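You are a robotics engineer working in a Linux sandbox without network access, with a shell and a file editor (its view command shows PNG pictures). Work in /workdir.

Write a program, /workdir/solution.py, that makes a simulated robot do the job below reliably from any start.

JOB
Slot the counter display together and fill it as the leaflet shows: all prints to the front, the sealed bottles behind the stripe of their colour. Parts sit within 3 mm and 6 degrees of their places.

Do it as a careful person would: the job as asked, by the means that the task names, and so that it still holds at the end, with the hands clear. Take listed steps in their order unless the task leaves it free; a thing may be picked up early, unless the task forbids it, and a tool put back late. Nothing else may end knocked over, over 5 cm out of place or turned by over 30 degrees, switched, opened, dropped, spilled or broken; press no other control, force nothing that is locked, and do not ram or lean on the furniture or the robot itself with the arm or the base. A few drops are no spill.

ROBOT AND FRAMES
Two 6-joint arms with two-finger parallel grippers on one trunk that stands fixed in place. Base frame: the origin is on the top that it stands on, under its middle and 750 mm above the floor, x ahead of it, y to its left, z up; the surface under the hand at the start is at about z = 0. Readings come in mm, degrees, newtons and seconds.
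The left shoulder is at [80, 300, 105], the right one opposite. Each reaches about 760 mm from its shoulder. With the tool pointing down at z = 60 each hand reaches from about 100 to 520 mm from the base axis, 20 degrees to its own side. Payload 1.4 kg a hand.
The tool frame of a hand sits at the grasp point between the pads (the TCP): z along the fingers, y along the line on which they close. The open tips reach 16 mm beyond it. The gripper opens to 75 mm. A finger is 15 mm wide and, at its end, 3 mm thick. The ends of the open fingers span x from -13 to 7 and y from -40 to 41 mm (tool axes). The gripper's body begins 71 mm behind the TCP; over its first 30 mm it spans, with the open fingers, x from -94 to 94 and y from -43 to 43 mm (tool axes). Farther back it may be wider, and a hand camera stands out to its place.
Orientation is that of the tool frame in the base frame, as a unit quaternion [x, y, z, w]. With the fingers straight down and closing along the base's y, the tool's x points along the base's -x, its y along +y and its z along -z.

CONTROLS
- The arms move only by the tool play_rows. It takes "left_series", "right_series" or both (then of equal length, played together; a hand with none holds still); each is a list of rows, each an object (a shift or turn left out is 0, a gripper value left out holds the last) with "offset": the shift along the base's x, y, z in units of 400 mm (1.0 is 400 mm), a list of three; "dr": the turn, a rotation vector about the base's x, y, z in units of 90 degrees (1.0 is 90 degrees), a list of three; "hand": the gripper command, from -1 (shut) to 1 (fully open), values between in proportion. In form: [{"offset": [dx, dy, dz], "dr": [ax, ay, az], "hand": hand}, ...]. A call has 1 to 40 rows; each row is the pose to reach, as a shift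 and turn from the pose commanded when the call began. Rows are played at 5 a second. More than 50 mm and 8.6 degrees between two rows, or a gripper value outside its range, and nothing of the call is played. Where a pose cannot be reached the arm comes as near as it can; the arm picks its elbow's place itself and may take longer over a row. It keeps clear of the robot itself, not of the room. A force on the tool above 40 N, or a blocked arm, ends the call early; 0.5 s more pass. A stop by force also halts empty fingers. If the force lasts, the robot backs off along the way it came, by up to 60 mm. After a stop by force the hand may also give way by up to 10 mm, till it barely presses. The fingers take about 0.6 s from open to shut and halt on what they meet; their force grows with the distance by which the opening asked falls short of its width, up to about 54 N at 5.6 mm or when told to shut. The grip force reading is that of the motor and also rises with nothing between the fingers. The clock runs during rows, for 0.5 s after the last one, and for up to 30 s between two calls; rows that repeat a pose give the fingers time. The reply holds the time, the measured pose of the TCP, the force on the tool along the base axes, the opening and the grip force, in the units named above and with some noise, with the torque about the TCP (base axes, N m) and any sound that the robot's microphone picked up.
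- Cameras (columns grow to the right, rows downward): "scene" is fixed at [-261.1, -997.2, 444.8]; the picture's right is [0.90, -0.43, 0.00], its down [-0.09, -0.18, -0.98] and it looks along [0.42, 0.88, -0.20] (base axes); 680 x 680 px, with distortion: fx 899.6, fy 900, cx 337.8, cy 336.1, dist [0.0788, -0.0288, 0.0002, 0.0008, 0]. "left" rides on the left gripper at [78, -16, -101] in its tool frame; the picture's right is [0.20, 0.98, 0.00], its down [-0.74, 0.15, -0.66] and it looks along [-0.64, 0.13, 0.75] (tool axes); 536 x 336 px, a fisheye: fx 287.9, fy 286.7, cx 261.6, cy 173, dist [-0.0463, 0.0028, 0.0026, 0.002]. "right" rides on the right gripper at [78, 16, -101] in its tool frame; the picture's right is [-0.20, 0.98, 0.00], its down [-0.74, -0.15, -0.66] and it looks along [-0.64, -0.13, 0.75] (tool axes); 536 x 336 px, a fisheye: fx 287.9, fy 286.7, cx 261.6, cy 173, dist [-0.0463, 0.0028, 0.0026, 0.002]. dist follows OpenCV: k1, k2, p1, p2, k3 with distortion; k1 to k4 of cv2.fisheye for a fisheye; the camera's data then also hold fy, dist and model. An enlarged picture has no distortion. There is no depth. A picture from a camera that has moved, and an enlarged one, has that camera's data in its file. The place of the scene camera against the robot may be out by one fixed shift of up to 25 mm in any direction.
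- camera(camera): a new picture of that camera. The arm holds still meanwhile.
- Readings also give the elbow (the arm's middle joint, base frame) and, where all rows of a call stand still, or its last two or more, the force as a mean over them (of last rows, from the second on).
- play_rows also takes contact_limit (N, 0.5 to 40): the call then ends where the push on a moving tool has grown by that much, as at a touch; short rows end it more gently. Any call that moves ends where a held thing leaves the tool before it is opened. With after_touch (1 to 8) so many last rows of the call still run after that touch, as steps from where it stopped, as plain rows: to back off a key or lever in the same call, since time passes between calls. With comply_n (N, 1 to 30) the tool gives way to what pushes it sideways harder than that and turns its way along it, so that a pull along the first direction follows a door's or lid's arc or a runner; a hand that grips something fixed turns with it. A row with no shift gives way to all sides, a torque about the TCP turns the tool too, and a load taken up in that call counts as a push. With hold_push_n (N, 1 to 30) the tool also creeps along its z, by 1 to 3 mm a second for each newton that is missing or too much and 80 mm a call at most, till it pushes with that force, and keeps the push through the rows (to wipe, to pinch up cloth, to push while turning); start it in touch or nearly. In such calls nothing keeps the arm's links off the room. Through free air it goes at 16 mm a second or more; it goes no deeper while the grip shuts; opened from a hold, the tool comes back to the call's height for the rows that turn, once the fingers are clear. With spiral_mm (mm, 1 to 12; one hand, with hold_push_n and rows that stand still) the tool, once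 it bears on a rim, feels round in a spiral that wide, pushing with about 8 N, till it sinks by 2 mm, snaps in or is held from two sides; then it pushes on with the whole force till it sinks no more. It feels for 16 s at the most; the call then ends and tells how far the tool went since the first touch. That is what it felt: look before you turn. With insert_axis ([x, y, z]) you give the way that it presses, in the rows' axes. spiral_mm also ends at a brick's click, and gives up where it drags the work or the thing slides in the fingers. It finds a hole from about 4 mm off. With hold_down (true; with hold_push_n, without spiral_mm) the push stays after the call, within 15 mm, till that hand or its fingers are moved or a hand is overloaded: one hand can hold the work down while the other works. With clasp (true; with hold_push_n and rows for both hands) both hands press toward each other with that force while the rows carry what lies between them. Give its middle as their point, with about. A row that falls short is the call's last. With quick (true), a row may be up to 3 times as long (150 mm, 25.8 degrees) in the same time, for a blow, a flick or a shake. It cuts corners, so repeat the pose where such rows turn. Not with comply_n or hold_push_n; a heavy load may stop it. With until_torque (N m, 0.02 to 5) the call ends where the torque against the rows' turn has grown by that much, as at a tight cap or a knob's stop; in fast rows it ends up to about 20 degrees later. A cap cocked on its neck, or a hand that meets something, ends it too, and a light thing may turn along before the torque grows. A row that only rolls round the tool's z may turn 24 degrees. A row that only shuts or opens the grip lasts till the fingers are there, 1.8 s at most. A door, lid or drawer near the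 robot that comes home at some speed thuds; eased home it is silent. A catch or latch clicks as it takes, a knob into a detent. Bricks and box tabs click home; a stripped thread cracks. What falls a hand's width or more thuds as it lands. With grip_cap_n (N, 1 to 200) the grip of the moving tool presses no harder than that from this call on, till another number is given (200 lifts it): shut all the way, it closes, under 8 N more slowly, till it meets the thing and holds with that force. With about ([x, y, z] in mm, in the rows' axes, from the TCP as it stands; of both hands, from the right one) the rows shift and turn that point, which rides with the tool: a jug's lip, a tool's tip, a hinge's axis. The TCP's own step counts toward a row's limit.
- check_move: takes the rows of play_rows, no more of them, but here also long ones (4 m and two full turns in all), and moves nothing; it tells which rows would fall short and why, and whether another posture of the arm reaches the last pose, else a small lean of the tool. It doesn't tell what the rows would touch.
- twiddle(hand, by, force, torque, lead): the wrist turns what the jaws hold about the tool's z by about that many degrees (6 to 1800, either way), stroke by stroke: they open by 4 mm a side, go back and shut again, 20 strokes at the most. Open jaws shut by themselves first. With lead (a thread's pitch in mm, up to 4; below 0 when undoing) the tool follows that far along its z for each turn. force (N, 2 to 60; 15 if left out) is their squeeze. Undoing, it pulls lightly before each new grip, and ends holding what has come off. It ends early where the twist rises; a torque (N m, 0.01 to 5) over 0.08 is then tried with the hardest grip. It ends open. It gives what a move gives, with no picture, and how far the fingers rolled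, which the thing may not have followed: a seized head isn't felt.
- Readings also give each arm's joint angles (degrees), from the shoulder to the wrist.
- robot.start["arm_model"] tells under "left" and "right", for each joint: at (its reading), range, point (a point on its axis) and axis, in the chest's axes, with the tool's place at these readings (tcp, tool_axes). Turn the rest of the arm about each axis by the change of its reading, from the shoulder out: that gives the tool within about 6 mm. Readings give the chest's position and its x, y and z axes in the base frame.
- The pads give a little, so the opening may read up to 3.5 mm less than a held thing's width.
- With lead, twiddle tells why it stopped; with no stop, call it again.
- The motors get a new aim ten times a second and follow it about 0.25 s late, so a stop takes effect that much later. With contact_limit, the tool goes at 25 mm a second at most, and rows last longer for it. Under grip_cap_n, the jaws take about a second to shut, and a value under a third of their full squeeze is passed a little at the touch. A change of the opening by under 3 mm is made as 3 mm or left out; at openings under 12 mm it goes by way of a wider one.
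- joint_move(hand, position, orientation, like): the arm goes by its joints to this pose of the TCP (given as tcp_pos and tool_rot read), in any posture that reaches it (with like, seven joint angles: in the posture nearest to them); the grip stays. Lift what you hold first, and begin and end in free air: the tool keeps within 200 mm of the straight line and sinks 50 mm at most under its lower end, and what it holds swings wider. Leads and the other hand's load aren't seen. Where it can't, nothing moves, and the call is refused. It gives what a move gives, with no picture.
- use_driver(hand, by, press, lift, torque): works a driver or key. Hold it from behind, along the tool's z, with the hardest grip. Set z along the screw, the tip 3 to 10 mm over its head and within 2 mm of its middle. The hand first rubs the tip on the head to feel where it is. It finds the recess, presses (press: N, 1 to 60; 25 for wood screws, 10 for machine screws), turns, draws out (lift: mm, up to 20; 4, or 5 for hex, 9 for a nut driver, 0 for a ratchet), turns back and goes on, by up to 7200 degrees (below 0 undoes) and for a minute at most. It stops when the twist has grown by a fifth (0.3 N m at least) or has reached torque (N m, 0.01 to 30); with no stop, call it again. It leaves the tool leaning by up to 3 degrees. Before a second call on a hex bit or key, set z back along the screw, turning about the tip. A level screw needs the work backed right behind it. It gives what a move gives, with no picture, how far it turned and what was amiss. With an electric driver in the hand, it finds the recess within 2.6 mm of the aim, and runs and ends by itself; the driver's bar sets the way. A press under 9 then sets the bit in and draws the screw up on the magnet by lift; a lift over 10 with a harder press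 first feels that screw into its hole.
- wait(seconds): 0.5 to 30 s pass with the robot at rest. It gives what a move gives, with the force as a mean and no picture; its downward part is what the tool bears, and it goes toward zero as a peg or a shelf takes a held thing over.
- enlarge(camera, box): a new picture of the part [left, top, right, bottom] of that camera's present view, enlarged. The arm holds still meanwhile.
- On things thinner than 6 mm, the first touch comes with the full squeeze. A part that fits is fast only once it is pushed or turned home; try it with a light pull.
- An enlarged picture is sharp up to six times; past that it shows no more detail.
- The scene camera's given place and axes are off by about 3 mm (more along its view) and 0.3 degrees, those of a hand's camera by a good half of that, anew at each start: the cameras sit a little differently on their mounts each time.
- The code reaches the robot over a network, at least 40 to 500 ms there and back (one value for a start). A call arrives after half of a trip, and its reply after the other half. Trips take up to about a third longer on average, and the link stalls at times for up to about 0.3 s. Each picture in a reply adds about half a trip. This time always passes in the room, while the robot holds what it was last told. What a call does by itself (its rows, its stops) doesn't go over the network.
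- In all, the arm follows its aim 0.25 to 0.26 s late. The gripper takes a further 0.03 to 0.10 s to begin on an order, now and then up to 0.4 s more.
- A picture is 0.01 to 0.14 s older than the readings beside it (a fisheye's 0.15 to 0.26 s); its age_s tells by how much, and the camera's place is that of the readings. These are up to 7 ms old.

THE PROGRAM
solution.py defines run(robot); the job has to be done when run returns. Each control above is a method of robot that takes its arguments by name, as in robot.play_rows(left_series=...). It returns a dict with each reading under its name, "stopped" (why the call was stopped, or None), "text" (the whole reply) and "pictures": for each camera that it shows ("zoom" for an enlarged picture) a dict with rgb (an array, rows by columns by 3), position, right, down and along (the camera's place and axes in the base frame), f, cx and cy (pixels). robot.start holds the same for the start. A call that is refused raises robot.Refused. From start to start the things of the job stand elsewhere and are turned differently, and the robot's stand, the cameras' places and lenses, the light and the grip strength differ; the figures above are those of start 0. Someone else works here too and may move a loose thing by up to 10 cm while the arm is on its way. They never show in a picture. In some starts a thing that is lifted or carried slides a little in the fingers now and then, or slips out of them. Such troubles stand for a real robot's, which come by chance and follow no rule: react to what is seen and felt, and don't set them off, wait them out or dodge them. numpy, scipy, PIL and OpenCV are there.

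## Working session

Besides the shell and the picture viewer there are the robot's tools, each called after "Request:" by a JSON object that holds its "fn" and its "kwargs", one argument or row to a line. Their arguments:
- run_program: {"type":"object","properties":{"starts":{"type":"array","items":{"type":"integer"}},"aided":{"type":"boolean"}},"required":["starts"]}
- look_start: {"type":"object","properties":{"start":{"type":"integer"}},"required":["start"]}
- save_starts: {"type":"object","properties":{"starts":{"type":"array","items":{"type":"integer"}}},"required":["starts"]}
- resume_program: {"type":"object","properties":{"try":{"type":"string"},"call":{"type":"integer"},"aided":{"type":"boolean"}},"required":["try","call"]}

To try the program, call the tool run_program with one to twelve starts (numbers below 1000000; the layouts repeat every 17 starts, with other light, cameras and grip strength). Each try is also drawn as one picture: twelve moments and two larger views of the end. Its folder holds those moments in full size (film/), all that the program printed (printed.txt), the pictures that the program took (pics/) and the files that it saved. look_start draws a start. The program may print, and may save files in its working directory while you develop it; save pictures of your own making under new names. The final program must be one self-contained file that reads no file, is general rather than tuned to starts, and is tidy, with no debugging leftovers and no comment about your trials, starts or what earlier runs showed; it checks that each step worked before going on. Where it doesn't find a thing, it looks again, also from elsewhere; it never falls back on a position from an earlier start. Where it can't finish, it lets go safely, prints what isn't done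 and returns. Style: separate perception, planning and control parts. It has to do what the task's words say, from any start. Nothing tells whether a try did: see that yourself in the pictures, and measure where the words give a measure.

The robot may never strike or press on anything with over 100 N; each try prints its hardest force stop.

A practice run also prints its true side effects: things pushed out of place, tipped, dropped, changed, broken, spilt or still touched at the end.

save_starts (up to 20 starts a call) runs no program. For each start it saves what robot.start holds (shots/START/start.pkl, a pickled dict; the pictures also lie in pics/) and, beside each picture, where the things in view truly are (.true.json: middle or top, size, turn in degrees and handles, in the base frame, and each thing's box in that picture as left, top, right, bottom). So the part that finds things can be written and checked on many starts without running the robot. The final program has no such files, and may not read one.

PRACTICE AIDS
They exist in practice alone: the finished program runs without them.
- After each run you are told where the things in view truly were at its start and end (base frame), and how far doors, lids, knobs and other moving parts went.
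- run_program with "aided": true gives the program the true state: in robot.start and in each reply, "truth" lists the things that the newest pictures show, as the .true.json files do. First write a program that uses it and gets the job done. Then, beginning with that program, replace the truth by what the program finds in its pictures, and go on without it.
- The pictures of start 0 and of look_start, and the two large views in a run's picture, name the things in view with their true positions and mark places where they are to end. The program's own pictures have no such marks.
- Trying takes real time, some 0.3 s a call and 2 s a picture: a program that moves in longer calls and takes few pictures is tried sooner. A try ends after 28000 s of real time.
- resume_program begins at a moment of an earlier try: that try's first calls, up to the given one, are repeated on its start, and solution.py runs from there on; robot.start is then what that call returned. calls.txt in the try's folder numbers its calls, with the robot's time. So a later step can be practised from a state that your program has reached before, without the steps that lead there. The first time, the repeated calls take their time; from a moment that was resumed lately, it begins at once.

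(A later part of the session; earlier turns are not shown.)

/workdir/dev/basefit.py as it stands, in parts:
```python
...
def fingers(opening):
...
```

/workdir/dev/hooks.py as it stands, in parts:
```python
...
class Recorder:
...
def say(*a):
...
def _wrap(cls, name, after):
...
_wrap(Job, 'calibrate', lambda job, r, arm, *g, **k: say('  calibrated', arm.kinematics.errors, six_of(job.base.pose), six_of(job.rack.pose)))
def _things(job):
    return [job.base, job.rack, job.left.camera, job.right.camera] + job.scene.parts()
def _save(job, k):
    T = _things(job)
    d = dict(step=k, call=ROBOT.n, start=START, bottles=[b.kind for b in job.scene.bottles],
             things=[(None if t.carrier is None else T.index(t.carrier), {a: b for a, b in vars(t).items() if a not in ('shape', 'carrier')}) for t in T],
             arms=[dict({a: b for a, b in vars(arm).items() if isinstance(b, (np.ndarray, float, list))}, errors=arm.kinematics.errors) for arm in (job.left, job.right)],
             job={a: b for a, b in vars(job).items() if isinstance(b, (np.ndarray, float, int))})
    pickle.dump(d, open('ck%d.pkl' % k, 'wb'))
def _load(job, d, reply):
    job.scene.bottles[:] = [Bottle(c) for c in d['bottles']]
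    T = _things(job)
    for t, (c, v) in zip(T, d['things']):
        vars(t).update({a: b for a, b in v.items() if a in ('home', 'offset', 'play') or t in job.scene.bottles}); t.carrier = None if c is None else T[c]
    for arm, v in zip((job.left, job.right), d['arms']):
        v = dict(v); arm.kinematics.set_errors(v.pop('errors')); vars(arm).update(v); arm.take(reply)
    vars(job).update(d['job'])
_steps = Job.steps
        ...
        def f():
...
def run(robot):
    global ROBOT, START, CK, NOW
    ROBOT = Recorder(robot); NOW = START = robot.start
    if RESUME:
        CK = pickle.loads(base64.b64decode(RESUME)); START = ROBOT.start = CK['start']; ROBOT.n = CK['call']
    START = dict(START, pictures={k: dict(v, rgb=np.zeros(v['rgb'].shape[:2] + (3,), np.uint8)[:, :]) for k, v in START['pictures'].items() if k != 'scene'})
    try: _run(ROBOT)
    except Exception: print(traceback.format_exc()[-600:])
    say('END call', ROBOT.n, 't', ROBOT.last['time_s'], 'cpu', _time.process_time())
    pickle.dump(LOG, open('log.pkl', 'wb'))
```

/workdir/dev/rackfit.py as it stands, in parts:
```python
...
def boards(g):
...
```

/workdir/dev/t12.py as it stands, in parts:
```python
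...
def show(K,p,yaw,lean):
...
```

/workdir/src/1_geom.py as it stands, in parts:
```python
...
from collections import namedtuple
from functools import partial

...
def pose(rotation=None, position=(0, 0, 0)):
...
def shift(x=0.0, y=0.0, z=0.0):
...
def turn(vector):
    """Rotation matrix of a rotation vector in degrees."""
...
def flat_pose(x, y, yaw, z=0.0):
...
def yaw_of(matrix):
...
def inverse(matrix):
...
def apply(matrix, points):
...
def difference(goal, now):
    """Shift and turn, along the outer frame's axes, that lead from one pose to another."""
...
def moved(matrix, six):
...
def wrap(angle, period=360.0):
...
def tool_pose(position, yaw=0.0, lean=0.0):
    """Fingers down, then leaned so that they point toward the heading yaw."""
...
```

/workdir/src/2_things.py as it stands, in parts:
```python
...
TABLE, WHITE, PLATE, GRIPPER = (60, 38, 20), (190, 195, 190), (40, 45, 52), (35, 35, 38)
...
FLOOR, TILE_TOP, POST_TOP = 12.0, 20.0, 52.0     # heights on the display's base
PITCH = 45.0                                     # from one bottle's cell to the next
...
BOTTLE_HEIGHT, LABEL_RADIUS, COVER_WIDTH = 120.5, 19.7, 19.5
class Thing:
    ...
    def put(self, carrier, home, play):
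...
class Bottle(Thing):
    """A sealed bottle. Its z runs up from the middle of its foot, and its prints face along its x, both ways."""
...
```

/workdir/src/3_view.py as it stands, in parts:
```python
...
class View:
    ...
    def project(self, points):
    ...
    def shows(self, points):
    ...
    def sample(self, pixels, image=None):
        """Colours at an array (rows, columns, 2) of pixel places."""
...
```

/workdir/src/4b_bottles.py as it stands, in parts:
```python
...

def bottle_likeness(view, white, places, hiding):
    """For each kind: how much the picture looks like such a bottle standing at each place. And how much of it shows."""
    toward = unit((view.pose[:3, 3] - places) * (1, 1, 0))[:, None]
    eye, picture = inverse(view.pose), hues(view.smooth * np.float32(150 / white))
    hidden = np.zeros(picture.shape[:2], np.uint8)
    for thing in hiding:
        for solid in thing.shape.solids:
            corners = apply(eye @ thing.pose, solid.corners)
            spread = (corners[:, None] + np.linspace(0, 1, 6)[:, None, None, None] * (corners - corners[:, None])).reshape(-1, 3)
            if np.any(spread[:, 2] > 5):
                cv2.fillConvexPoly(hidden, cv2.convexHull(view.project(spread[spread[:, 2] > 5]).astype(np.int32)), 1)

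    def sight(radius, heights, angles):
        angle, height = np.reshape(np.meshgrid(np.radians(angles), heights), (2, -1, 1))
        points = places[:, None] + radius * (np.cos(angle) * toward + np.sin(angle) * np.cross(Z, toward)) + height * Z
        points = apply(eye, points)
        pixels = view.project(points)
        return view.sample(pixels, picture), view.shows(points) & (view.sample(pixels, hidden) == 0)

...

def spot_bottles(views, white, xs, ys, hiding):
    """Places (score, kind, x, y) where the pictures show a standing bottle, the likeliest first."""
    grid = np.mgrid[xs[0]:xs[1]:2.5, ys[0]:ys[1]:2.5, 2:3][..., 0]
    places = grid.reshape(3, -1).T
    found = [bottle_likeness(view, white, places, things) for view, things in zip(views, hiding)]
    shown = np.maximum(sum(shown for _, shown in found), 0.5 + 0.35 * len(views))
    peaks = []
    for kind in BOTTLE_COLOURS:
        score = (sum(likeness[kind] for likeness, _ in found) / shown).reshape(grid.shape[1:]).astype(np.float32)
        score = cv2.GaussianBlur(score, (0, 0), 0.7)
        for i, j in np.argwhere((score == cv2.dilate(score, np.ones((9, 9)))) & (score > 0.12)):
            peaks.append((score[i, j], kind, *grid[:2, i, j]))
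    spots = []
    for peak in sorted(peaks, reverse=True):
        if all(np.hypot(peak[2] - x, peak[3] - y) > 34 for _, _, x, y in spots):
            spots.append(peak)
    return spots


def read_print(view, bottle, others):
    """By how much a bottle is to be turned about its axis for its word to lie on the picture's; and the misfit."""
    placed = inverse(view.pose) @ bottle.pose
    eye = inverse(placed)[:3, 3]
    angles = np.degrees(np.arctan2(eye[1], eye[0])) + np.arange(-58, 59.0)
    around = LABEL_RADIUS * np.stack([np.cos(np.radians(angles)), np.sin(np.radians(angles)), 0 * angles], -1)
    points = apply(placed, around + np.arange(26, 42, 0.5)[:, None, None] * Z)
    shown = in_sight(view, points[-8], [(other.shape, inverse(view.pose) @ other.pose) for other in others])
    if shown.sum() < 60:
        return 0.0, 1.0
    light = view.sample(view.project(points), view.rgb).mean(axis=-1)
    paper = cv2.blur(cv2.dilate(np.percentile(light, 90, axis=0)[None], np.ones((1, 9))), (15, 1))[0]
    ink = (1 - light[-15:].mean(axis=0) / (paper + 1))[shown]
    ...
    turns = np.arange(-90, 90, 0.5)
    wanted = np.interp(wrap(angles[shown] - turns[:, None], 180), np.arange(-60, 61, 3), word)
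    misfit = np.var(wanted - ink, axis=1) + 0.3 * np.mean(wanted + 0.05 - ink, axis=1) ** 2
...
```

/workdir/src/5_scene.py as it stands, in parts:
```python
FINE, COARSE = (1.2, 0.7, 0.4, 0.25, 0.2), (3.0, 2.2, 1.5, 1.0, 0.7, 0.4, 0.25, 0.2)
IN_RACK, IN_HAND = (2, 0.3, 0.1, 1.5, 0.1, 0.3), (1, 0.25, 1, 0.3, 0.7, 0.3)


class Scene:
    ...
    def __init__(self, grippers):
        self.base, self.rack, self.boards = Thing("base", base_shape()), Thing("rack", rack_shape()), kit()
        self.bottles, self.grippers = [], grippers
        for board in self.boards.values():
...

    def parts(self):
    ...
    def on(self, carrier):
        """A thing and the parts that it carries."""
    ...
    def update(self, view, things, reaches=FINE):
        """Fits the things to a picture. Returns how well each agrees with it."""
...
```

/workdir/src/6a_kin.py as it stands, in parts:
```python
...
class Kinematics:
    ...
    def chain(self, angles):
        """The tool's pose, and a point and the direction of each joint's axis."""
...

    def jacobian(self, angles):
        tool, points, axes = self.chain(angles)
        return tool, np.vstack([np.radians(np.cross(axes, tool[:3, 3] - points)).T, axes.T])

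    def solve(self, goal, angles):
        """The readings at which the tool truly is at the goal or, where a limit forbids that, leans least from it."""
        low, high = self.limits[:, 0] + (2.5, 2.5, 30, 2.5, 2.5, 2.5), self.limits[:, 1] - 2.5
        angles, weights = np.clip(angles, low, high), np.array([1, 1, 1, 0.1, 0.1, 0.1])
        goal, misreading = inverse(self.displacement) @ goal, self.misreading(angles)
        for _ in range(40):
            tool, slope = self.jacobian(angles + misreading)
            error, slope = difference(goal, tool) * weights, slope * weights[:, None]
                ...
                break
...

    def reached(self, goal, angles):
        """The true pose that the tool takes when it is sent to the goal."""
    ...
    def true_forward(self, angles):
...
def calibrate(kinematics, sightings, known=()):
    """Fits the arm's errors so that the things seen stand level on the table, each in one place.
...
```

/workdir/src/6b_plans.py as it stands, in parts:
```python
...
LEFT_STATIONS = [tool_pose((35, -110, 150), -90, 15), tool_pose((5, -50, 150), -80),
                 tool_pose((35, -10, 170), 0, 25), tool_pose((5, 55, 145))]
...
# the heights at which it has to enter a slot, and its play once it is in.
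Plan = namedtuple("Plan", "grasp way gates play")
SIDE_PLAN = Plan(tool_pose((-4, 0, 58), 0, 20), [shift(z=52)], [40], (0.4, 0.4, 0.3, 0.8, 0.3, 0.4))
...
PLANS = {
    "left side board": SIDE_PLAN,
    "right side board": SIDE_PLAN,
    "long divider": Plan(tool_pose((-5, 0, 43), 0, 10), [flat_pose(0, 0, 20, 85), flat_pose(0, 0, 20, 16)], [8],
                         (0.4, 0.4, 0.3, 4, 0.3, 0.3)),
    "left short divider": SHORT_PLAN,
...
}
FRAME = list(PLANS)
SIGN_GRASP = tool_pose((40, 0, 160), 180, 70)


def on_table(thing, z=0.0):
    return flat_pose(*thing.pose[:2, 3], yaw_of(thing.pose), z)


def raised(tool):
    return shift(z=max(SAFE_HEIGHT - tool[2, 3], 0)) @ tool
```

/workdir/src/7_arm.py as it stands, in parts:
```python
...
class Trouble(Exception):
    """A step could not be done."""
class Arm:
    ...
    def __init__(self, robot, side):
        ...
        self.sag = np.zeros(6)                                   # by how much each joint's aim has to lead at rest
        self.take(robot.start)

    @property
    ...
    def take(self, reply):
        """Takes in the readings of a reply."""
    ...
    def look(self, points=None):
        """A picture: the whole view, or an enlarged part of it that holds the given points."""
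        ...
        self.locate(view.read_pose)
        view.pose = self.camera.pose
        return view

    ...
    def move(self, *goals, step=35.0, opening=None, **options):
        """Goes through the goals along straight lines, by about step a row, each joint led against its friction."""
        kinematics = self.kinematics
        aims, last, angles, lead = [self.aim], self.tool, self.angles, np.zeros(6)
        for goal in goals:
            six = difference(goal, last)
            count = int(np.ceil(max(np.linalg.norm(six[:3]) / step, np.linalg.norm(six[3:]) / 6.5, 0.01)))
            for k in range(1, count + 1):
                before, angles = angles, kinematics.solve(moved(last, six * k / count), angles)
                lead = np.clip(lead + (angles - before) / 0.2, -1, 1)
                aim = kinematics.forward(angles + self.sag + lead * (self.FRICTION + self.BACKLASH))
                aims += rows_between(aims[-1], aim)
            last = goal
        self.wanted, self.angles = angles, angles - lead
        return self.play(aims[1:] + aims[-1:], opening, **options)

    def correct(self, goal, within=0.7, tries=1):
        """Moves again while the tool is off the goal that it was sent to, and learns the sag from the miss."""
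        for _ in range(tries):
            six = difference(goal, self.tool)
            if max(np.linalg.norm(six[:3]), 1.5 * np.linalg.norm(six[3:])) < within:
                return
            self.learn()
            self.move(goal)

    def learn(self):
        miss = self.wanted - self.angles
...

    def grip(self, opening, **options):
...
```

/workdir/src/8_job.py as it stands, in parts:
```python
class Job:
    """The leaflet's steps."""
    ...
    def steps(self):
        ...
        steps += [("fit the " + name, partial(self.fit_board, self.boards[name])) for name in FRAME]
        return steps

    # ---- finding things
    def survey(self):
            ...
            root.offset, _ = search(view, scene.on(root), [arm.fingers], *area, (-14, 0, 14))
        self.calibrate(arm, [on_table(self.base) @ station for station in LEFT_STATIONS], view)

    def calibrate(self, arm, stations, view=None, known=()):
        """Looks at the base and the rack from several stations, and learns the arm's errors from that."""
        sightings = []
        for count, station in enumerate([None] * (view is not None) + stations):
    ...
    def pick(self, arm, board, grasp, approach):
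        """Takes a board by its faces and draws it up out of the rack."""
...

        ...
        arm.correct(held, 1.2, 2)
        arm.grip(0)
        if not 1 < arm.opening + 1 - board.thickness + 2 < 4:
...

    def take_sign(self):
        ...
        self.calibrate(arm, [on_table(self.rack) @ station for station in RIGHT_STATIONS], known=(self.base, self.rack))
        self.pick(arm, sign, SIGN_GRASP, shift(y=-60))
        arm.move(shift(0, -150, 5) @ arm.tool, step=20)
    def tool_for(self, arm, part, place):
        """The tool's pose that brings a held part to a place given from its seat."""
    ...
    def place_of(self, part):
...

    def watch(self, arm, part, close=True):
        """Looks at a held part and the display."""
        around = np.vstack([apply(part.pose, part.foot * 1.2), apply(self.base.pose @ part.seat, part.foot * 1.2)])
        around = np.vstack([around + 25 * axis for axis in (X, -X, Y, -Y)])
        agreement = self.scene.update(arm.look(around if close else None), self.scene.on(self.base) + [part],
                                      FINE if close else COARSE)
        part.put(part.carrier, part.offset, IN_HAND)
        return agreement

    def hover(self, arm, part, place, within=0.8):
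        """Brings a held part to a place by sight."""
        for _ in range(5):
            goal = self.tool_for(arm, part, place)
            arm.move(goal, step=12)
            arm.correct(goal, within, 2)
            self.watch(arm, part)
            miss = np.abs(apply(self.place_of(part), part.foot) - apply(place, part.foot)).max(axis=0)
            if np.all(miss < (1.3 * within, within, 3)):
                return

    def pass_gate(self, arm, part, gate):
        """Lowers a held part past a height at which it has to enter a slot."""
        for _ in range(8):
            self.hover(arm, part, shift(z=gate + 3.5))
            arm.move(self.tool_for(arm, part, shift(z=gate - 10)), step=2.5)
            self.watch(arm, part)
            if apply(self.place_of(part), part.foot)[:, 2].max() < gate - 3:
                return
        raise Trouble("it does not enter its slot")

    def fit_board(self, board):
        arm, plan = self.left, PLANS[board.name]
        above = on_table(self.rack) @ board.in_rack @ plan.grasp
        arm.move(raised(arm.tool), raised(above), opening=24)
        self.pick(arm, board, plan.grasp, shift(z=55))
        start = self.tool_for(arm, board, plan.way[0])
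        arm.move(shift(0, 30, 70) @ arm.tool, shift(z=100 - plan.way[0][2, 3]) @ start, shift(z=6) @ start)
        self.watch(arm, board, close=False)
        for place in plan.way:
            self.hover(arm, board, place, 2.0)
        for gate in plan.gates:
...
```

```bash
cd /workdir; python3 - <<'E'
p='/workdir/src/6a_kin.py'; s=open(p).read()
s=s.replace('''    def jacobian(self, angles):
        tool, points, axes = self.chain(angles)
''','''    def jacobian(self, angles, tip=np.eye(4)):
        tool, points, axes = self.chain(angles)
        tool = tool @ tip
''')
s=s.replace('''    def solve(self, goal, angles):
        """The readings at which the tool truly is at the goal or, where a limit forbids that, leans least from it."""
''','''    def solve(self, goal, angles, tip=np.eye(4)):
        """The readings at which the tool truly is at the goal or, where a limit forbids that, leans least about tip."""
''').replace("goal, misreading = inverse(self.displacement) @ goal,","goal, misreading = inverse(self.displacement) @ goal @ tip,").replace("self.jacobian(angles + misreading)","self.jacobian(angles + misreading, tip)")
open(p,'w').write(s)
p='/workdir/src/7_arm.py'; s=open(p).read()
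s=s.replace('''        self.take(robot.start)
''','''        self.tip = np.eye(4)                                     # the point of the tool or its load that leads
        self.take(robot.start)
''')
s=s.replace('''        aims, last, angles, lead = [self.aim], self.tool, self.angles, np.zeros(6)
        for goal in goals:
            six = difference(goal, last)
''','''        aims, last, angles, lead = [self.aim], self.tool @ self.tip, self.angles, np.zeros(6)
        for goal in goals:
            six = difference(goal @ self.tip, last)
''').replace('''                before, angles = angles, kinematics.solve(moved(last, six * k / count), angles)
''','''                between = moved(last, six * k / count) @ inverse(self.tip)
                before, angles = angles, kinematics.solve(between, angles, self.tip)
''').replace("            last = goal\n","            last = goal @ self.tip\n")
a=s.index('    def correct('); b=s.index('    def learn(')
s=s[:a]+'''    def correct(self, goal, within=0.7, tries=1):
        """Moves again while the tool is off the goal that it was sent to, and learns the sag from the miss."""
        for _ in range(tries):
            six = difference(self.kinematics.true_forward(self.wanted) @ self.tip, self.tool @ self.tip)
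            if max(np.linalg.norm(six[:3]), 1.5 * np.linalg.norm(six[3:])) < within:
                return
            self.learn()
            self.move(goal)

'''+s[b:]
s=s.replace('''        view.pose = self.camera.pose
        return view''','''        view.pose, view.fingers = self.camera.pose, copy(self.fingers)
        return view''')
open(p,'w').write(s)
p='/workdir/src/1_geom.py'; s=open(p).read()
s=s.replace('from functools','from copy import copy\nfrom functools')
open(p,'w').write(s)
p='/workdir/src/4b_bottles.py'; s=open(p).read()
s=s.replace('def bottle_likeness(view, white, places, hiding):','def bottle_likeness(view, white, places):')
a=s.index('    for thing in hiding:'); b=s.index('    def sight(')
s=s[:a]+'''    for solid in view.fingers.shape.solids:
        corners = apply(eye @ view.fingers.pose, solid.corners)
        points = np.linspace(corners[:, None] + 0 * corners, corners[None] + 0 * corners[:, None], 6).reshape(-1, 3)
        cv2.fillConvexPoly(hidden, cv2.convexHull(view.project(points[points[:, 2] > 5]).astype(np.int32)), 1)

'''+s[b:]
s=s.replace('def spot_bottles(views, white, xs, ys, hiding):','def spot_bottles(views, white, xs, ys):').replace('[bottle_likeness(view, white, places, things) for view, things in zip(views, hiding)]','[bottle_likeness(view, white, places) for view in views]')
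s=s.replace("np.arange(-60, 61, 3), word)","np.arange(-60.5, 60, 3), word)")
open(p,'w').write(s)
p='/workdir/src/5_scene.py'; s=open(p).read()
s+='''
    def note_white(self, view):
        """Takes the colour of white things in this light from the base's tiles."""
        tiles = [(x, y, TILE_TOP) for x in (-30, -15, 15, 30) for y in (-PITCH, 0, PITCH)]
        pixels = view.project(apply(inverse(view.pose) @ self.base.pose, tiles))
        self.white = np.median(view.sample(pixels[None])[0], axis=0)

    def loose_spots(self, views, xs, ys):
        """Places (score, kind, x, y) outside the display where bottles seem to stand."""
        spots = spot_bottles(views, self.white, xs, ys)
        return [spot for spot in spots if np.abs(apply(inverse(self.base.pose), (*spot[2:], 0))).max() > 95]

    def note_bottles(self, views):
        """Replaces the bottles outside the display with those that the pictures show."""
        self.bottles[:] = [bottle for bottle in self.bottles if bottle.carrier is not None]
        x, y = self.base.pose[:2, 3]
        for score, kind, *place in self.loose_spots(views, (x - 180, x + 280), (y - 30, y + 400)):
            if score > 0.18 and sum(bottle.kind == kind for bottle in self.bottles) < 2:
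                self.bottles.append(Bottle(kind))
                self.bottles[-1].put(None, flat_pose(*place, 0, 2), STANDING)

    def note_print(self, view, bottle):
        """Turns a bottle about its axis as its print shows. Returns whether the print could be read."""
        others = [thing for thing in self.grippers + self.parts() if thing is not bottle]
        by, doubt = read_print(view, bottle, others)
        if doubt < 0.65:
            bottle.home, bottle.offset = bottle.home @ flat_pose(0, 0, by), bottle.offset @ flat_pose(0, 0, by)
        return doubt < 0.65
'''
s=s.replace("IN_RACK, IN_HAND = (2, 0.3, 0.1, 1.5, 0.1, 0.3), (1, 0.25, 1, 0.3, 0.7, 0.3)","IN_RACK, IN_HAND = (2, 0.3, 0.1, 1.5, 0.1, 0.3), (1, 0.25, 1, 0.3, 0.7, 0.3)\nSTANDING = (5, 5, 2.5, 0.5, 0.5, 1)")
s=s.replace("self.bottles, self.grippers = [], grippers","self.bottles, self.grippers, self.white = [], grippers, np.array(WHITE, float)")
open(p,'w').write(s)

p='/workdir/src/6b_plans.py'; s=open(p).read()
s=s.replace('''FRAME = list(PLANS)
SIGN_GRASP = tool_pose((40, 0, 160), 180, 70)
''','''FRAME = list(PLANS)
PLANS["sign"] = Plan(tool_pose((40, 0, 160), 180, 70), [shift(0, 14, 62), shift(0, 4, 47)], [40],
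                     (0.4, 0.4, 0.3, 1, 0.3, 0.4))
PLANS["price ticket"] = Plan(tool_pose((0, 0, 37)), [shift(0, -4, 20)], [8], (1, 0.4, 0.3, 4, 0.3, 0.5), 4.5)
SIGN_STATION = tool_pose((75, 135, 150), -95, 35)
BOTTLE_STATIONS = [tool_pose((40, 120, 175), 10, 10), tool_pose((80, 110, 170), 80, 10), tool_pose((-63, 120, 185), 50, 5)]
BOTTLE_GRIP = BOTTLE_HEIGHT - 6      # the height on a bottle at which it is taken
CARRY_HEIGHT = 158.0                 # a bottle's foot passes over the others at this height
''').replace('"grasp way gates play")','"grasp way gates play tilt", defaults=[0.0])')
s+='''

def bottle_grasp(kinematics, bottle, seat):
    """The tool's pose on a bottle with which the arm best reaches both it and, with its print in front, its seat."""
    def cost(heading, lean, flip):
        grasp = tool_pose((0, 0, BOTTLE_GRIP), heading, lean)
        stands = flat_pose(*bottle.pose[:2, 3], yaw_of(bottle.pose) + flip, bottle.pose[2, 3])
        goals = (shift(z=12) @ stands @ grasp, shift(z=60) @ seat @ grasp)
        misses = [np.linalg.norm(difference(kinematics.reached(goal, kinematics.rest), goal)) for goal in goals]
        return sum(misses) + abs(heading) / 40 + lean / 30

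    options = [(heading, lean, flip) for heading in (-40, -20, 0, 20, 40) for lean in (8, 18) for flip in (0, 180)
               if abs(wrap(yaw_of(bottle.pose) + flip + heading - bearing(kinematics, bottle.pose))) < 105]
    heading, lean, flip = min(options, key=lambda option: cost(*option))
    return tool_pose((0, 0, BOTTLE_GRIP), heading, lean), flip


def bearing(kinematics, place):
    """The heading from an arm's shoulder to a place."""
    x, y = place[:2, 3] - kinematics.points[0, :2]
    return np.degrees(np.arctan2(y, x))
'''
open(p,'w').write(s)

p='/workdir/src/8_job.py'; s=open(p).read()
s=s.replace('''        return steps
''','''        for row, x in (("back", PITCH / 2 - 0.4), ("front", -PITCH / 2)):
            for kind, y in (("rose", -PITCH), ("mint", 0), ("lemon", PITCH)):
                steps.append((f"put the {kind} bottle into the {row} row", partial(self.fit_bottle, kind, x, y)))
        steps += [("fit the sign", self.fit_sign), ("fit the price ticket", partial(self.fit_board, self.boards["price ticket"]))]
        return steps
''')
s=s.replace('''        self.calibrate(arm, [on_table(self.base) @ station for station in LEFT_STATIONS], view)
''','''        self.calibrate(arm, [on_table(self.base) @ station for station in LEFT_STATIONS], view)
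        view = arm.look()
        scene.update(view, [self.base])
        scene.note_white(view)
''')
s=s.replace('self.pick(arm, sign, SIGN_GRASP,','self.pick(arm, sign, PLANS["sign"].grasp,').replace("arm.grip(0)","arm.grip(0, grip_cap_n=200)")
a=s.index('    def watch(')
s=s[:a]+'''    def watch(self, arm, part, close=True):
        """Looks at a held part and the display, with the left hand's camera."""
        around = np.vstack([apply(part.pose, part.foot * 1.2), apply(self.base.pose @ part.seat, part.foot * 1.2)])
        around = np.vstack([around + 25 * axis for axis in (X, -X, Y, -Y)])
        if part.name == "sign" or part in self.scene.bottles:
            around = np.vstack([around, apply(part.pose, part.shape.corners)])
        view = self.left.look(around if close else None)
        things = [thing for thing in self.scene.on(self.base) if thing not in self.scene.bottles]
        agreement = self.scene.update(view, things + [part], FINE if close else COARSE)
        if part in self.scene.bottles:
            self.scene.note_print(view, part)
            part.put(part.carrier, part.offset, (1.5, 1.5, 0.7, 0.7, 0.7, 1))
            arm.tip = shift(*(inverse(arm.tool) @ part.pose)[:3, 3])
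        else:
            part.put(part.carrier, part.offset, IN_HAND)
        return agreement

    def hover(self, arm, part, place, within=0.8):
        """Brings a held part to a place by sight."""
        for _ in range(5):
            goal = self.tool_for(arm, part, place)
            arm.move(goal, step=12)
            arm.correct(goal, within, 2)
            self.watch(arm, part)
            miss = np.abs(apply(self.place_of(part), part.foot) - apply(place, part.foot)).max(axis=0)
            if np.all(miss < (1.3 * within, within, 3)):
                return

    def pass_gate(self, arm, part, gate, tilt, within):
        """Lowers a held part past a height at which it has to enter a slot."""
        bias = np.zeros(3)
        for _ in range(8):
            self.hover(arm, part, pose(turn(X * tilt), bias + (gate + 3.5) * Z), within)
            before = self.place_of(part)[:3, 3]
            arm.move(self.tool_for(arm, part, pose(turn(X * tilt), bias + (gate - 10) * Z)), step=2.5)
            self.watch(arm, part)
            if apply(self.place_of(part), part.foot)[:, 2].max() < gate - 3:
                return
            bias = np.clip(0.3 * (before - self.place_of(part)[:3, 3]), -1.2, 1.2) * (1, 1, 0)
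        raise Trouble("it does not enter its slot")

    def lower(self, arm, part, plan, within=0.8):
        """Brings a held part down into its seat, and lets go of it there."""
        tilt = pose(turn(X * plan.tilt))
        self.watch(arm, part, close=False)
        for place in plan.way:
            self.hover(arm, part, place @ tilt, 2.0)
        for gate in plan.gates:
            self.pass_gate(arm, part, gate, plan.tilt, within)
        arm.move(self.tool_for(arm, part, shift(z=-5) @ tilt), step=5)
        self.watch(arm, part)
        arm.move(self.tool_for(arm, part, tilt))
        arm.grip(arm.opening + 12)
        arm.tip = np.eye(4)
        part.put(self.base, inverse(self.base.pose) @ part.pose, (2, 1, 2, 4, 2, 1))

    def fit_board(self, board):
        arm, plan = self.left, PLANS[board.name]
        above = on_table(self.rack) @ board.in_rack @ plan.grasp
        arm.move(raised(arm.tool), raised(above), opening=24)
        self.pick(arm, board, plan.grasp, shift(z=55))
        start = self.tool_for(arm, board, plan.way[0] @ pose(turn(X * plan.tilt)))
        arm.move(shift(0, 30, 70) @ arm.tool, shift(z=100 - plan.way[0][2, 3]) @ start, shift(z=6) @ start)
        self.lower(arm, board, plan)
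        arm.move(shift(z=30) @ arm.tool, step=12)
        self.scene.update(arm.look(), self.scene.on(self.base))
        board.home, board.play = board.seat, np.array(plan.play, float)

    def fit_sign(self):
        arm, sign, plan = self.right, self.boards["sign"], PLANS["sign"]
        self.left.move(raised(self.left.tool), on_table(self.base) @ SIGN_STATION, opening=75)
        start = self.tool_for(arm, sign, plan.way[0])
        arm.move(shift(10, -200, 15) @ start, shift(10, 0, 10) @ start, step=25)
        sign.play = np.array((6, 6, 6, 1.5, 1.5, 1.5))
        self.lower(arm, sign, plan)
        arm.move(shift(0, -60, 20) @ arm.tool, shift(0, -250, 40) @ arm.tool, step=20)
        self.scene.update(self.left.look(), self.scene.on(self.base))
        sign.home, sign.play = sign.seat, np.array(plan.play, float)
        self.left.move(on_table(self.base) @ tool_pose((-110, 100, 175), -90), on_table(self.base) @ tool_pose((-110, -60, 175), -90))

    # ---- bottles

    def find_bottles(self):
        arm, views = self.left, []
        for station in BOTTLE_STATIONS:
            arm.move(raised(arm.tool), on_table(self.base) @ station, opening=75)
            views.append(arm.look())
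        self.scene.note_bottles(views)

    def sight_bottle(self, bottle):
        """Looks at a loose bottle from where the hand is. Returns whether it stands about where it was."""
        view = self.left.look(apply(bottle.pose, bottle.shape.corners * (1.8, 1.8, 1)))
        x, y = bottle.pose[:2, 3]
        spots = [spot for spot in self.scene.loose_spots([view], (x - 20, x + 20), (y - 20, y + 20)) if spot[1] == bottle.kind]
        if not spots:
            return False
        bottle.put(None, flat_pose(*spots[0][2:], yaw_of(bottle.pose), 2), STANDING)
        return self.scene.update(view, [bottle], COARSE)[bottle] > 0.45 and self.scene.note_print(view, bottle)

    def take_bottle(self, bottle):
        arm = self.left
        station = flat_pose(*bottle.pose[:2, 3], bearing(arm.kinematics, bottle.pose)) @ tool_pose((-40, 0, 165), 0, 10)
        arm.move(raised(arm.tool), station, opening=50)
        arm.learn()
        if not self.sight_bottle(bottle):
            return False
        grasp, flip = bottle_grasp(arm.kinematics, bottle, self.base.pose @ bottle.seat)
        bottle.offset = bottle.offset @ flat_pose(0, 0, flip)
        for height in (38, 14):
            goal = shift(z=height) @ on_table(bottle, bottle.pose[2, 3]) @ grasp
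            arm.move(goal, step=15 if height < 20 else 35, opening=42)
            arm.correct(goal, 2)
            if not self.sight_bottle(bottle):
                return False
        goal = on_table(bottle, bottle.pose[2, 3]) @ grasp
        arm.move(goal, step=8)
        arm.correct(goal, 1.2, 2)
        arm.grip(0, grip_cap_n=35)
        if abs(arm.opening - COVER_WIDTH) > 3.5:
            raise Trouble("the fingers missed it")
        bottle.put(arm.camera, inverse(arm.camera.pose) @ bottle.pose, (4, 4, 1, 2, 2, 1))
        arm.tip = shift(*(inverse(arm.tool) @ bottle.pose)[:3, 3])
        return True

    def fit_bottle(self, kind, x, y):
        arm = self.left
        for attempt in range(4):
            loose = [bottle for bottle in self.scene.bottles if bottle.kind == kind and bottle.carrier is None]
            if loose:
                bottle = loose[0]
                bottle.seat = flat_pose(x, y, 0, TILE_TOP)
                if self.take_bottle(bottle):
                    break
            self.find_bottles()
        else:
            raise Trouble("none is found")
        taken = arm.tool
        arm.move(shift(z=25) @ taken, step=10)
        above = [self.tool_for(arm, bottle, shift(z=z)) for z in (CARRY_HEIGHT - TILE_TOP, 112)]
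        arm.move(shift(z=CARRY_HEIGHT) @ taken, *above, step=25)
        self.lower(arm, bottle, BOTTLE_PLAN, 1.2)
        arm.move(shift(z=42) @ arm.tool, step=12)
        view = arm.look(apply(bottle.pose, bottle.shape.corners * (2.5, 2.5, 1)))
        self.scene.update(view, self.scene.on(self.base))
        self.scene.note_print(view, bottle)


def run(robot):
    job = Job(robot)
    for name, step in job.steps():
        step()
'''
open(p,'w').write(s)
p='/workdir/src/6b_plans.py'; s=open(p).read()
s=s.replace('SIGN_STATION =','BOTTLE_PLAN = Plan(None, [], [72, 42], None)\nSIGN_STATION =')
open(p,'w').write(s)
p='/workdir/dev/hooks.py'; s=open(p).read()
s=s.replace("def _things(job):","""_wrap(Scene, 'note_bottles', lambda sc, r, *a: say('  bottles', [(b.kind, b.pose[:2, 3].round().tolist()) for b in sc.bottles if b.carrier is None]))
_read_print = read_print
def read_print(view, bottle, others):
    r = _read_print(view, bottle, others); say('    print %.1f doubt %.2f yaw %.1f' % (*r, yaw_of(bottle.pose) + r[0])); return r
_spot = spot_bottles
def spot_bottles(*a):
    r = _spot(*a); say('    spots', ' '.join('%s%.2f(%d,%d)' % (k[0], s, x, y) for s, k, x, y in r[:9])); return r
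def _things(job):""")
s=s.replace("d = dict(step=k,","d = dict(white=job.scene.white, step=k,").replace("    vars(job).update(d['job'])","    vars(job).update(d['job']); job.scene.white = d.get('white', np.array([160., 165, 160]))")
s=s.replace("ROBOT.n = CK['call']","ROBOT.n = CK['call']").replace("""        v = dict(v); arm""","""        v = dict(v); v.setdefault('tip', np.eye(4)); arm""")
s=s.replace("rgb=np.zeros(v['rgb'].shape[:2] + (3,), np.uint8)[:, :]","rgb=None, size=v['rgb'].shape if v['rgb'] is not None else v['size']").replace("""START = ROBOT.start = CK['start'];""","""START = CK['start']; ROBOT.start = dict(START, pictures={k: dict(v, rgb=v['rgb'] if v['rgb'] is not None else np.zeros(v['size'], np.uint8)) for k, v in START['pictures'].items()});""")
open(p,'w').write(s)
E
./build.sh None 013_start1 7
```

```text
runs/013_start1/ck7.pkl call 232
```

```bash
cd /workdir && ls && wc -l src/*.py dev/hooks.py && cat build.sh && cat src/8_job.py
```

```text
__pycache__
bak
build.sh
dev
mont.py
pics
runs
shots
solution.py
src
start0
v
  162 src/1_geom.py
  153 src/2_things.py
   64 src/3_view.py
  192 src/4_edges.py
   77 src/4b_bottles.py
   58 src/5_scene.py
  109 src/6a_kin.py
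   63 src/6b_plans.py
  125 src/7_arm.py
  244 src/8_job.py
  105 dev/hooks.py
 1352 total
#!/bin/sh
# build.sh final | build.sh [STOP [RUN STEP]]
cd /workdir; cat src/*.py > solution.py
if [ "$1" != final ]; then
  echo "STOP = ${1:-None}" >> solution.py
  [ -n "$2" ] && python3 -c "
import base64,pickle,glob,sys
f=sorted(glob.glob('runs/$2/ck$3.pkl'))[-1]; b=open(f,'rb').read()
print('RESUME =',base64.b64encode(b)); print(f,'call',pickle.loads(b)['call'],file=sys.stderr)" >> solution.py
  cat dev/hooks.py >> solution.py
fi
python3 -m py_compile solution.py


class Job:
    """The leaflet's steps."""

    def __init__(self, robot):
        self.left, self.right = Arm(robot, "left"), Arm(robot, "right")
        self.scene = Scene([self.left.fingers, self.right.fingers])
        self.base, self.rack, self.boards = self.scene.base, self.scene.rack, self.scene.boards

    def steps(self):
        steps = [("find the base and the rack", self.survey), ("take up the sign", self.take_sign)]
        steps += [("fit the " + name, partial(self.fit_board, self.boards[name])) for name in FRAME]
        for row, x in (("back", PITCH / 2 - 0.4), ("front", -PITCH / 2)):
            for kind, y in (("rose", -PITCH), ("mint", 0), ("lemon", PITCH)):
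                steps.append((f"put the {kind} bottle into the {row} row", partial(self.fit_bottle, kind, x, y)))
        steps += [("fit the sign", self.fit_sign), ("fit the price ticket", partial(self.fit_board, self.boards["price ticket"]))]
        return steps

    # ---- finding things

    def survey(self):
        arm, scene = self.left, self.scene
        for hand in (self.left, self.right):
            hand.move(shift(z=SAFE_HEIGHT - hand.tool[2, 3]) @ hand.tool)
        arm.move(tool_pose((290, 215, SAFE_HEIGHT)), opening=75)
        view = arm.look()
        for root, area in ((self.base, ((200, 390), (140, 380))), (self.rack, ((280, 420), (-40, 160)))):
            root.offset, _ = search(view, scene.on(root), [arm.fingers], *area, (-14, 0, 14))
        self.calibrate(arm, [on_table(self.base) @ station for station in LEFT_STATIONS], view)
        view = arm.look()
        scene.update(view, [self.base])
        scene.note_white(view)

    def calibrate(self, arm, stations, view=None, known=()):
        """Looks at the base and the rack from several stations, and learns the arm's errors from that."""
        sightings = []
        for count, station in enumerate([None] * (view is not None) + stations):
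            if station is not None:
                arm.move(station, opening=10)
                arm.learn()
                view = arm.look()
            for root in (self.base, self.rack):
                before, rough = root.offset, len(sightings) < 4
                root.play = np.array((20, 20, 20, 5, 5, 5) if rough else (4, 4, 4, 1, 1, 1), float)
                if self.scene.update(view, self.scene.on(root), COARSE if rough else FINE)[root] > 0.45:
                    sightings.append((arm.angles, arm.read_camera, root, inverse(view.pose) @ root.pose))
                root.offset = before
                if sightings:
                    calibrate(arm.kinematics, sightings, known)
                arm.locate(view.read_pose)
                view.pose = arm.camera.pose

    # ---- boards

    def pick(self, arm, board, grasp, approach):
        """Takes a board by its faces and draws it up out of the rack."""
        def goal():
            slot = flat_pose(*board.offset[:2, 3], -90, RACK_FLOOR)
            return on_table(self.rack, self.rack.pose[2, 3]) @ slot @ grasp

        arm.move(approach @ goal(), opening=24)
        self.scene.update(arm.look(), self.scene.on(self.rack), COARSE)
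        near = moved(goal(), 0.2 * six_of(approach))
        arm.move(near, step=20)
        arm.correct(near, 1.5)
        self.scene.update(arm.look(), self.scene.on(self.rack))
        held = goal()
        arm.move(held, step=8)
        arm.correct(held, 1.2, 2)
        arm.grip(0, grip_cap_n=200)
        if not 1 < arm.opening + 1 - board.thickness + 2 < 4:
            raise Trouble("the fingers missed it")
        inside = inverse(arm.tool) @ board.pose
        flat = inverse(grasp)
        flat[[0, 2], 3] = inside[[0, 2], 3]
        board.put(arm.camera, inverse(arm.camera.pose) @ arm.tool @ flat, (1.5, 1.5, 1.5, 0.7, 1, 0.7))
        arm.move(shift(z=28) @ held, step=7)

    def take_sign(self):
        arm, sign = self.right, self.boards["sign"]
        self.left.move(on_table(self.base) @ LEFT_STATIONS[-1])
        self.calibrate(arm, [on_table(self.rack) @ station for station in RIGHT_STATIONS], known=(self.base, self.rack))
        self.pick(arm, sign, PLANS["sign"].grasp, shift(y=-60))
        arm.move(shift(0, -150, 5) @ arm.tool, step=20)

    def tool_for(self, arm, part, place):
        """The tool's pose that brings a held part to a place given from its seat."""
        return self.base.pose @ part.seat @ place @ inverse(part.pose) @ arm.tool

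    def place_of(self, part):
        return inverse(self.base.pose @ part.seat) @ part.pose

    def watch(self, arm, part, close=True):
        """Looks at a held part and the display, with the left hand's camera."""
        around = np.vstack([apply(part.pose, part.foot * 1.2), apply(self.base.pose @ part.seat, part.foot * 1.2)])
        around = np.vstack([around + 25 * axis for axis in (X, -X, Y, -Y)])
        if part.name == "sign" or part in self.scene.bottles:
            around = np.vstack([around, apply(part.pose, part.shape.corners)])
        view = self.left.look(around if close else None)
        things = [thing for thing in self.scene.on(self.base) if thing not in self.scene.bottles]
        agreement = self.scene.update(view, things + [part], FINE if close else COARSE)
        if part in self.scene.bottles:
            self.scene.note_print(view, part)
            part.put(part.carrier, part.offset, (1.5, 1.5, 0.7, 0.7, 0.7, 1))
            arm.tip = shift(*(inverse(arm.tool) @ part.pose)[:3, 3])
        else:
            part.put(part.carrier, part.offset, IN_HAND)
        return agreement

    def hover(self, arm, part, place, within=0.8):
        """Brings a held part to a place by sight."""
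        for _ in range(5):
            goal = self.tool_for(arm, part, place)
            arm.move(goal, step=12)
            arm.correct(goal, within, 2)
            self.watch(arm, part)
            miss = np.abs(apply(self.place_of(part), part.foot) - apply(place, part.foot)).max(axis=0)
            if np.all(miss < (1.3 * within, within, 3)):
                return

    def pass_gate(self, arm, part, gate, tilt, within):
        """Lowers a held part past a height at which it has to enter a slot."""
        bias = np.zeros(3)
        for _ in range(8):
            self.hover(arm, part, pose(turn(X * tilt), bias + (gate + 3.5) * Z), within)
            before = self.place_of(part)[:3, 3]
            arm.move(self.tool_for(arm, part, pose(turn(X * tilt), bias + (gate - 10) * Z)), step=2.5)
            self.watch(arm, part)
            if apply(self.place_of(part), part.foot)[:, 2].max() < gate - 3:
                return
            bias = np.clip(0.3 * (before - self.place_of(part)[:3, 3]), -1.2, 1.2) * (1, 1, 0)
        raise Trouble("it does not enter its slot")

    def lower(self, arm, part, plan, within=0.8):
        """Brings a held part down into its seat, and lets go of it there."""
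        tilt = pose(turn(X * plan.tilt))
        self.watch(arm, part, close=False)
        for place in plan.way:
            self.hover(arm, part, place @ tilt, 2.0)
        for gate in plan.gates:
            self.pass_gate(arm, part, gate, plan.tilt, within)
        arm.move(self.tool_for(arm, part, shift(z=-5) @ tilt), step=5)
        self.watch(arm, part)
        arm.move(self.tool_for(arm, part, tilt))
        arm.grip(arm.opening + 12)
        arm.tip = np.eye(4)
        part.put(self.base, inverse(self.base.pose) @ part.pose, (2, 1, 2, 4, 2, 1))

    def fit_board(self, board):
        arm, plan = self.left, PLANS[board.name]
        above = on_table(self.rack) @ board.in_rack @ plan.grasp
        arm.move(raised(arm.tool), raised(above), opening=24)
        self.pick(arm, board, plan.grasp, shift(z=55))
        start = self.tool_for(arm, board, plan.way[0] @ pose(turn(X * plan.tilt)))
        arm.move(shift(0, 30, 70) @ arm.tool, shift(z=100 - plan.way[0][2, 3]) @ start, shift(z=6) @ start)
        self.lower(arm, board, plan)
        arm.move(shift(z=30) @ arm.tool, step=12)
        self.scene.update(arm.look(), self.scene.on(self.base))
        board.home, board.play = board.seat, np.array(plan.play, float)

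    def fit_sign(self):
        arm, sign, plan = self.right, self.boards["sign"], PLANS["sign"]
        self.left.move(raised(self.left.tool), on_table(self.base) @ SIGN_STATION, opening=75)
        start = self.tool_for(arm, sign, plan.way[0])
        arm.move(shift(10, -200, 15) @ start, shift(10, 0, 10) @ start, step=25)
        sign.play = np.array((6, 6, 6, 1.5, 1.5, 1.5))
        self.lower(arm, sign, plan)
        arm.move(shift(0, -60, 20) @ arm.tool, shift(0, -250, 40) @ arm.tool, step=20)
        self.scene.update(self.left.look(), self.scene.on(self.base))
        sign.home, sign.play = sign.seat, np.array(plan.play, float)
        self.left.move(on_table(self.base) @ tool_pose((-110, 100, 175), -90), on_table(self.base) @ tool_pose((-110, -60, 175), -90))

    # ---- bottles

    def find_bottles(self):
        arm, views = self.left, []
        for station in BOTTLE_STATIONS:
            arm.move(raised(arm.tool), on_table(self.base) @ station, opening=75)
            views.append(arm.look())
        self.scene.note_bottles(views)

    def sight_bottle(self, bottle):
        """Looks at a loose bottle from where the hand is. Returns whether it stands about where it was."""
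        view = self.left.look(apply(bottle.pose, bottle.shape.corners * (1.8, 1.8, 1)))
        x, y = bottle.pose[:2, 3]
        spots = [spot for spot in self.scene.loose_spots([view], (x - 20, x + 20), (y - 20, y + 20)) if spot[1] == bottle.kind]
        if not spots:
            return False
        bottle.put(None, flat_pose(*spots[0][2:], yaw_of(bottle.pose), 2), STANDING)
        return self.scene.update(view, [bottle], COARSE)[bottle] > 0.45 and self.scene.note_print(view, bottle)

    def take_bottle(self, bottle):
        arm = self.left
        station = flat_pose(*bottle.pose[:2, 3], bearing(arm.kinematics, bottle.pose)) @ tool_pose((-40, 0, 165), 0, 10)
        arm.move(raised(arm.tool), station, opening=50)
        arm.learn()
        if not self.sight_bottle(bottle):
            return False
        grasp, flip = bottle_grasp(arm.kinematics, bottle, self.base.pose @ bottle.seat)
        bottle.offset = bottle.offset @ flat_pose(0, 0, flip)
        for height in (38, 14):
            goal = shift(z=height) @ on_table(bottle, bottle.pose[2, 3]) @ grasp
            arm.move(goal, step=15 if height < 20 else 35, opening=42)
            arm.correct(goal, 2)
            if not self.sight_bottle(bottle):
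                return False
        goal = on_table(bottle, bottle.pose[2, 3]) @ grasp
        arm.move(goal, step=8)
        arm.correct(goal, 1.2, 2)
        arm.grip(0, grip_cap_n=35)
        if abs(arm.opening - COVER_WIDTH) > 3.5:
            raise Trouble("the fingers missed it")
        bottle.put(arm.camera, inverse(arm.camera.pose) @ bottle.pose, (4, 4, 1, 2, 2, 1))
        arm.tip = shift(*(inverse(arm.tool) @ bottle.pose)[:3, 3])
        return True

    def fit_bottle(self, kind, x, y):
        arm = self.left
        for attempt in range(4):
            loose = [bottle for bottle in self.scene.bottles if bottle.kind == kind and bottle.carrier is None]
            if loose:
                bottle = loose[0]
                bottle.seat = flat_pose(x, y, 0, TILE_TOP)
                if self.take_bottle(bottle):
                    break
            self.find_bottles()
        else:
            raise Trouble("none is found")
        taken = arm.tool
        arm.move(shift(z=25) @ taken, step=10)
        above = [self.tool_for(arm, bottle, shift(z=z)) for z in (CARRY_HEIGHT - TILE_TOP, 112)]
        arm.move(shift(z=CARRY_HEIGHT) @ taken, *above, step=25)
        self.lower(arm, bottle, BOTTLE_PLAN, 1.2)
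        arm.move(shift(z=42) @ arm.tool, step=12)
        view = arm.look(apply(bottle.pose, bottle.shape.corners * (2.5, 2.5, 1)))
        self.scene.update(view, self.scene.on(self.base))
        self.scene.note_print(view, bottle)


def run(robot):
    job = Job(robot)
    for name, step in job.steps():
        step()
```

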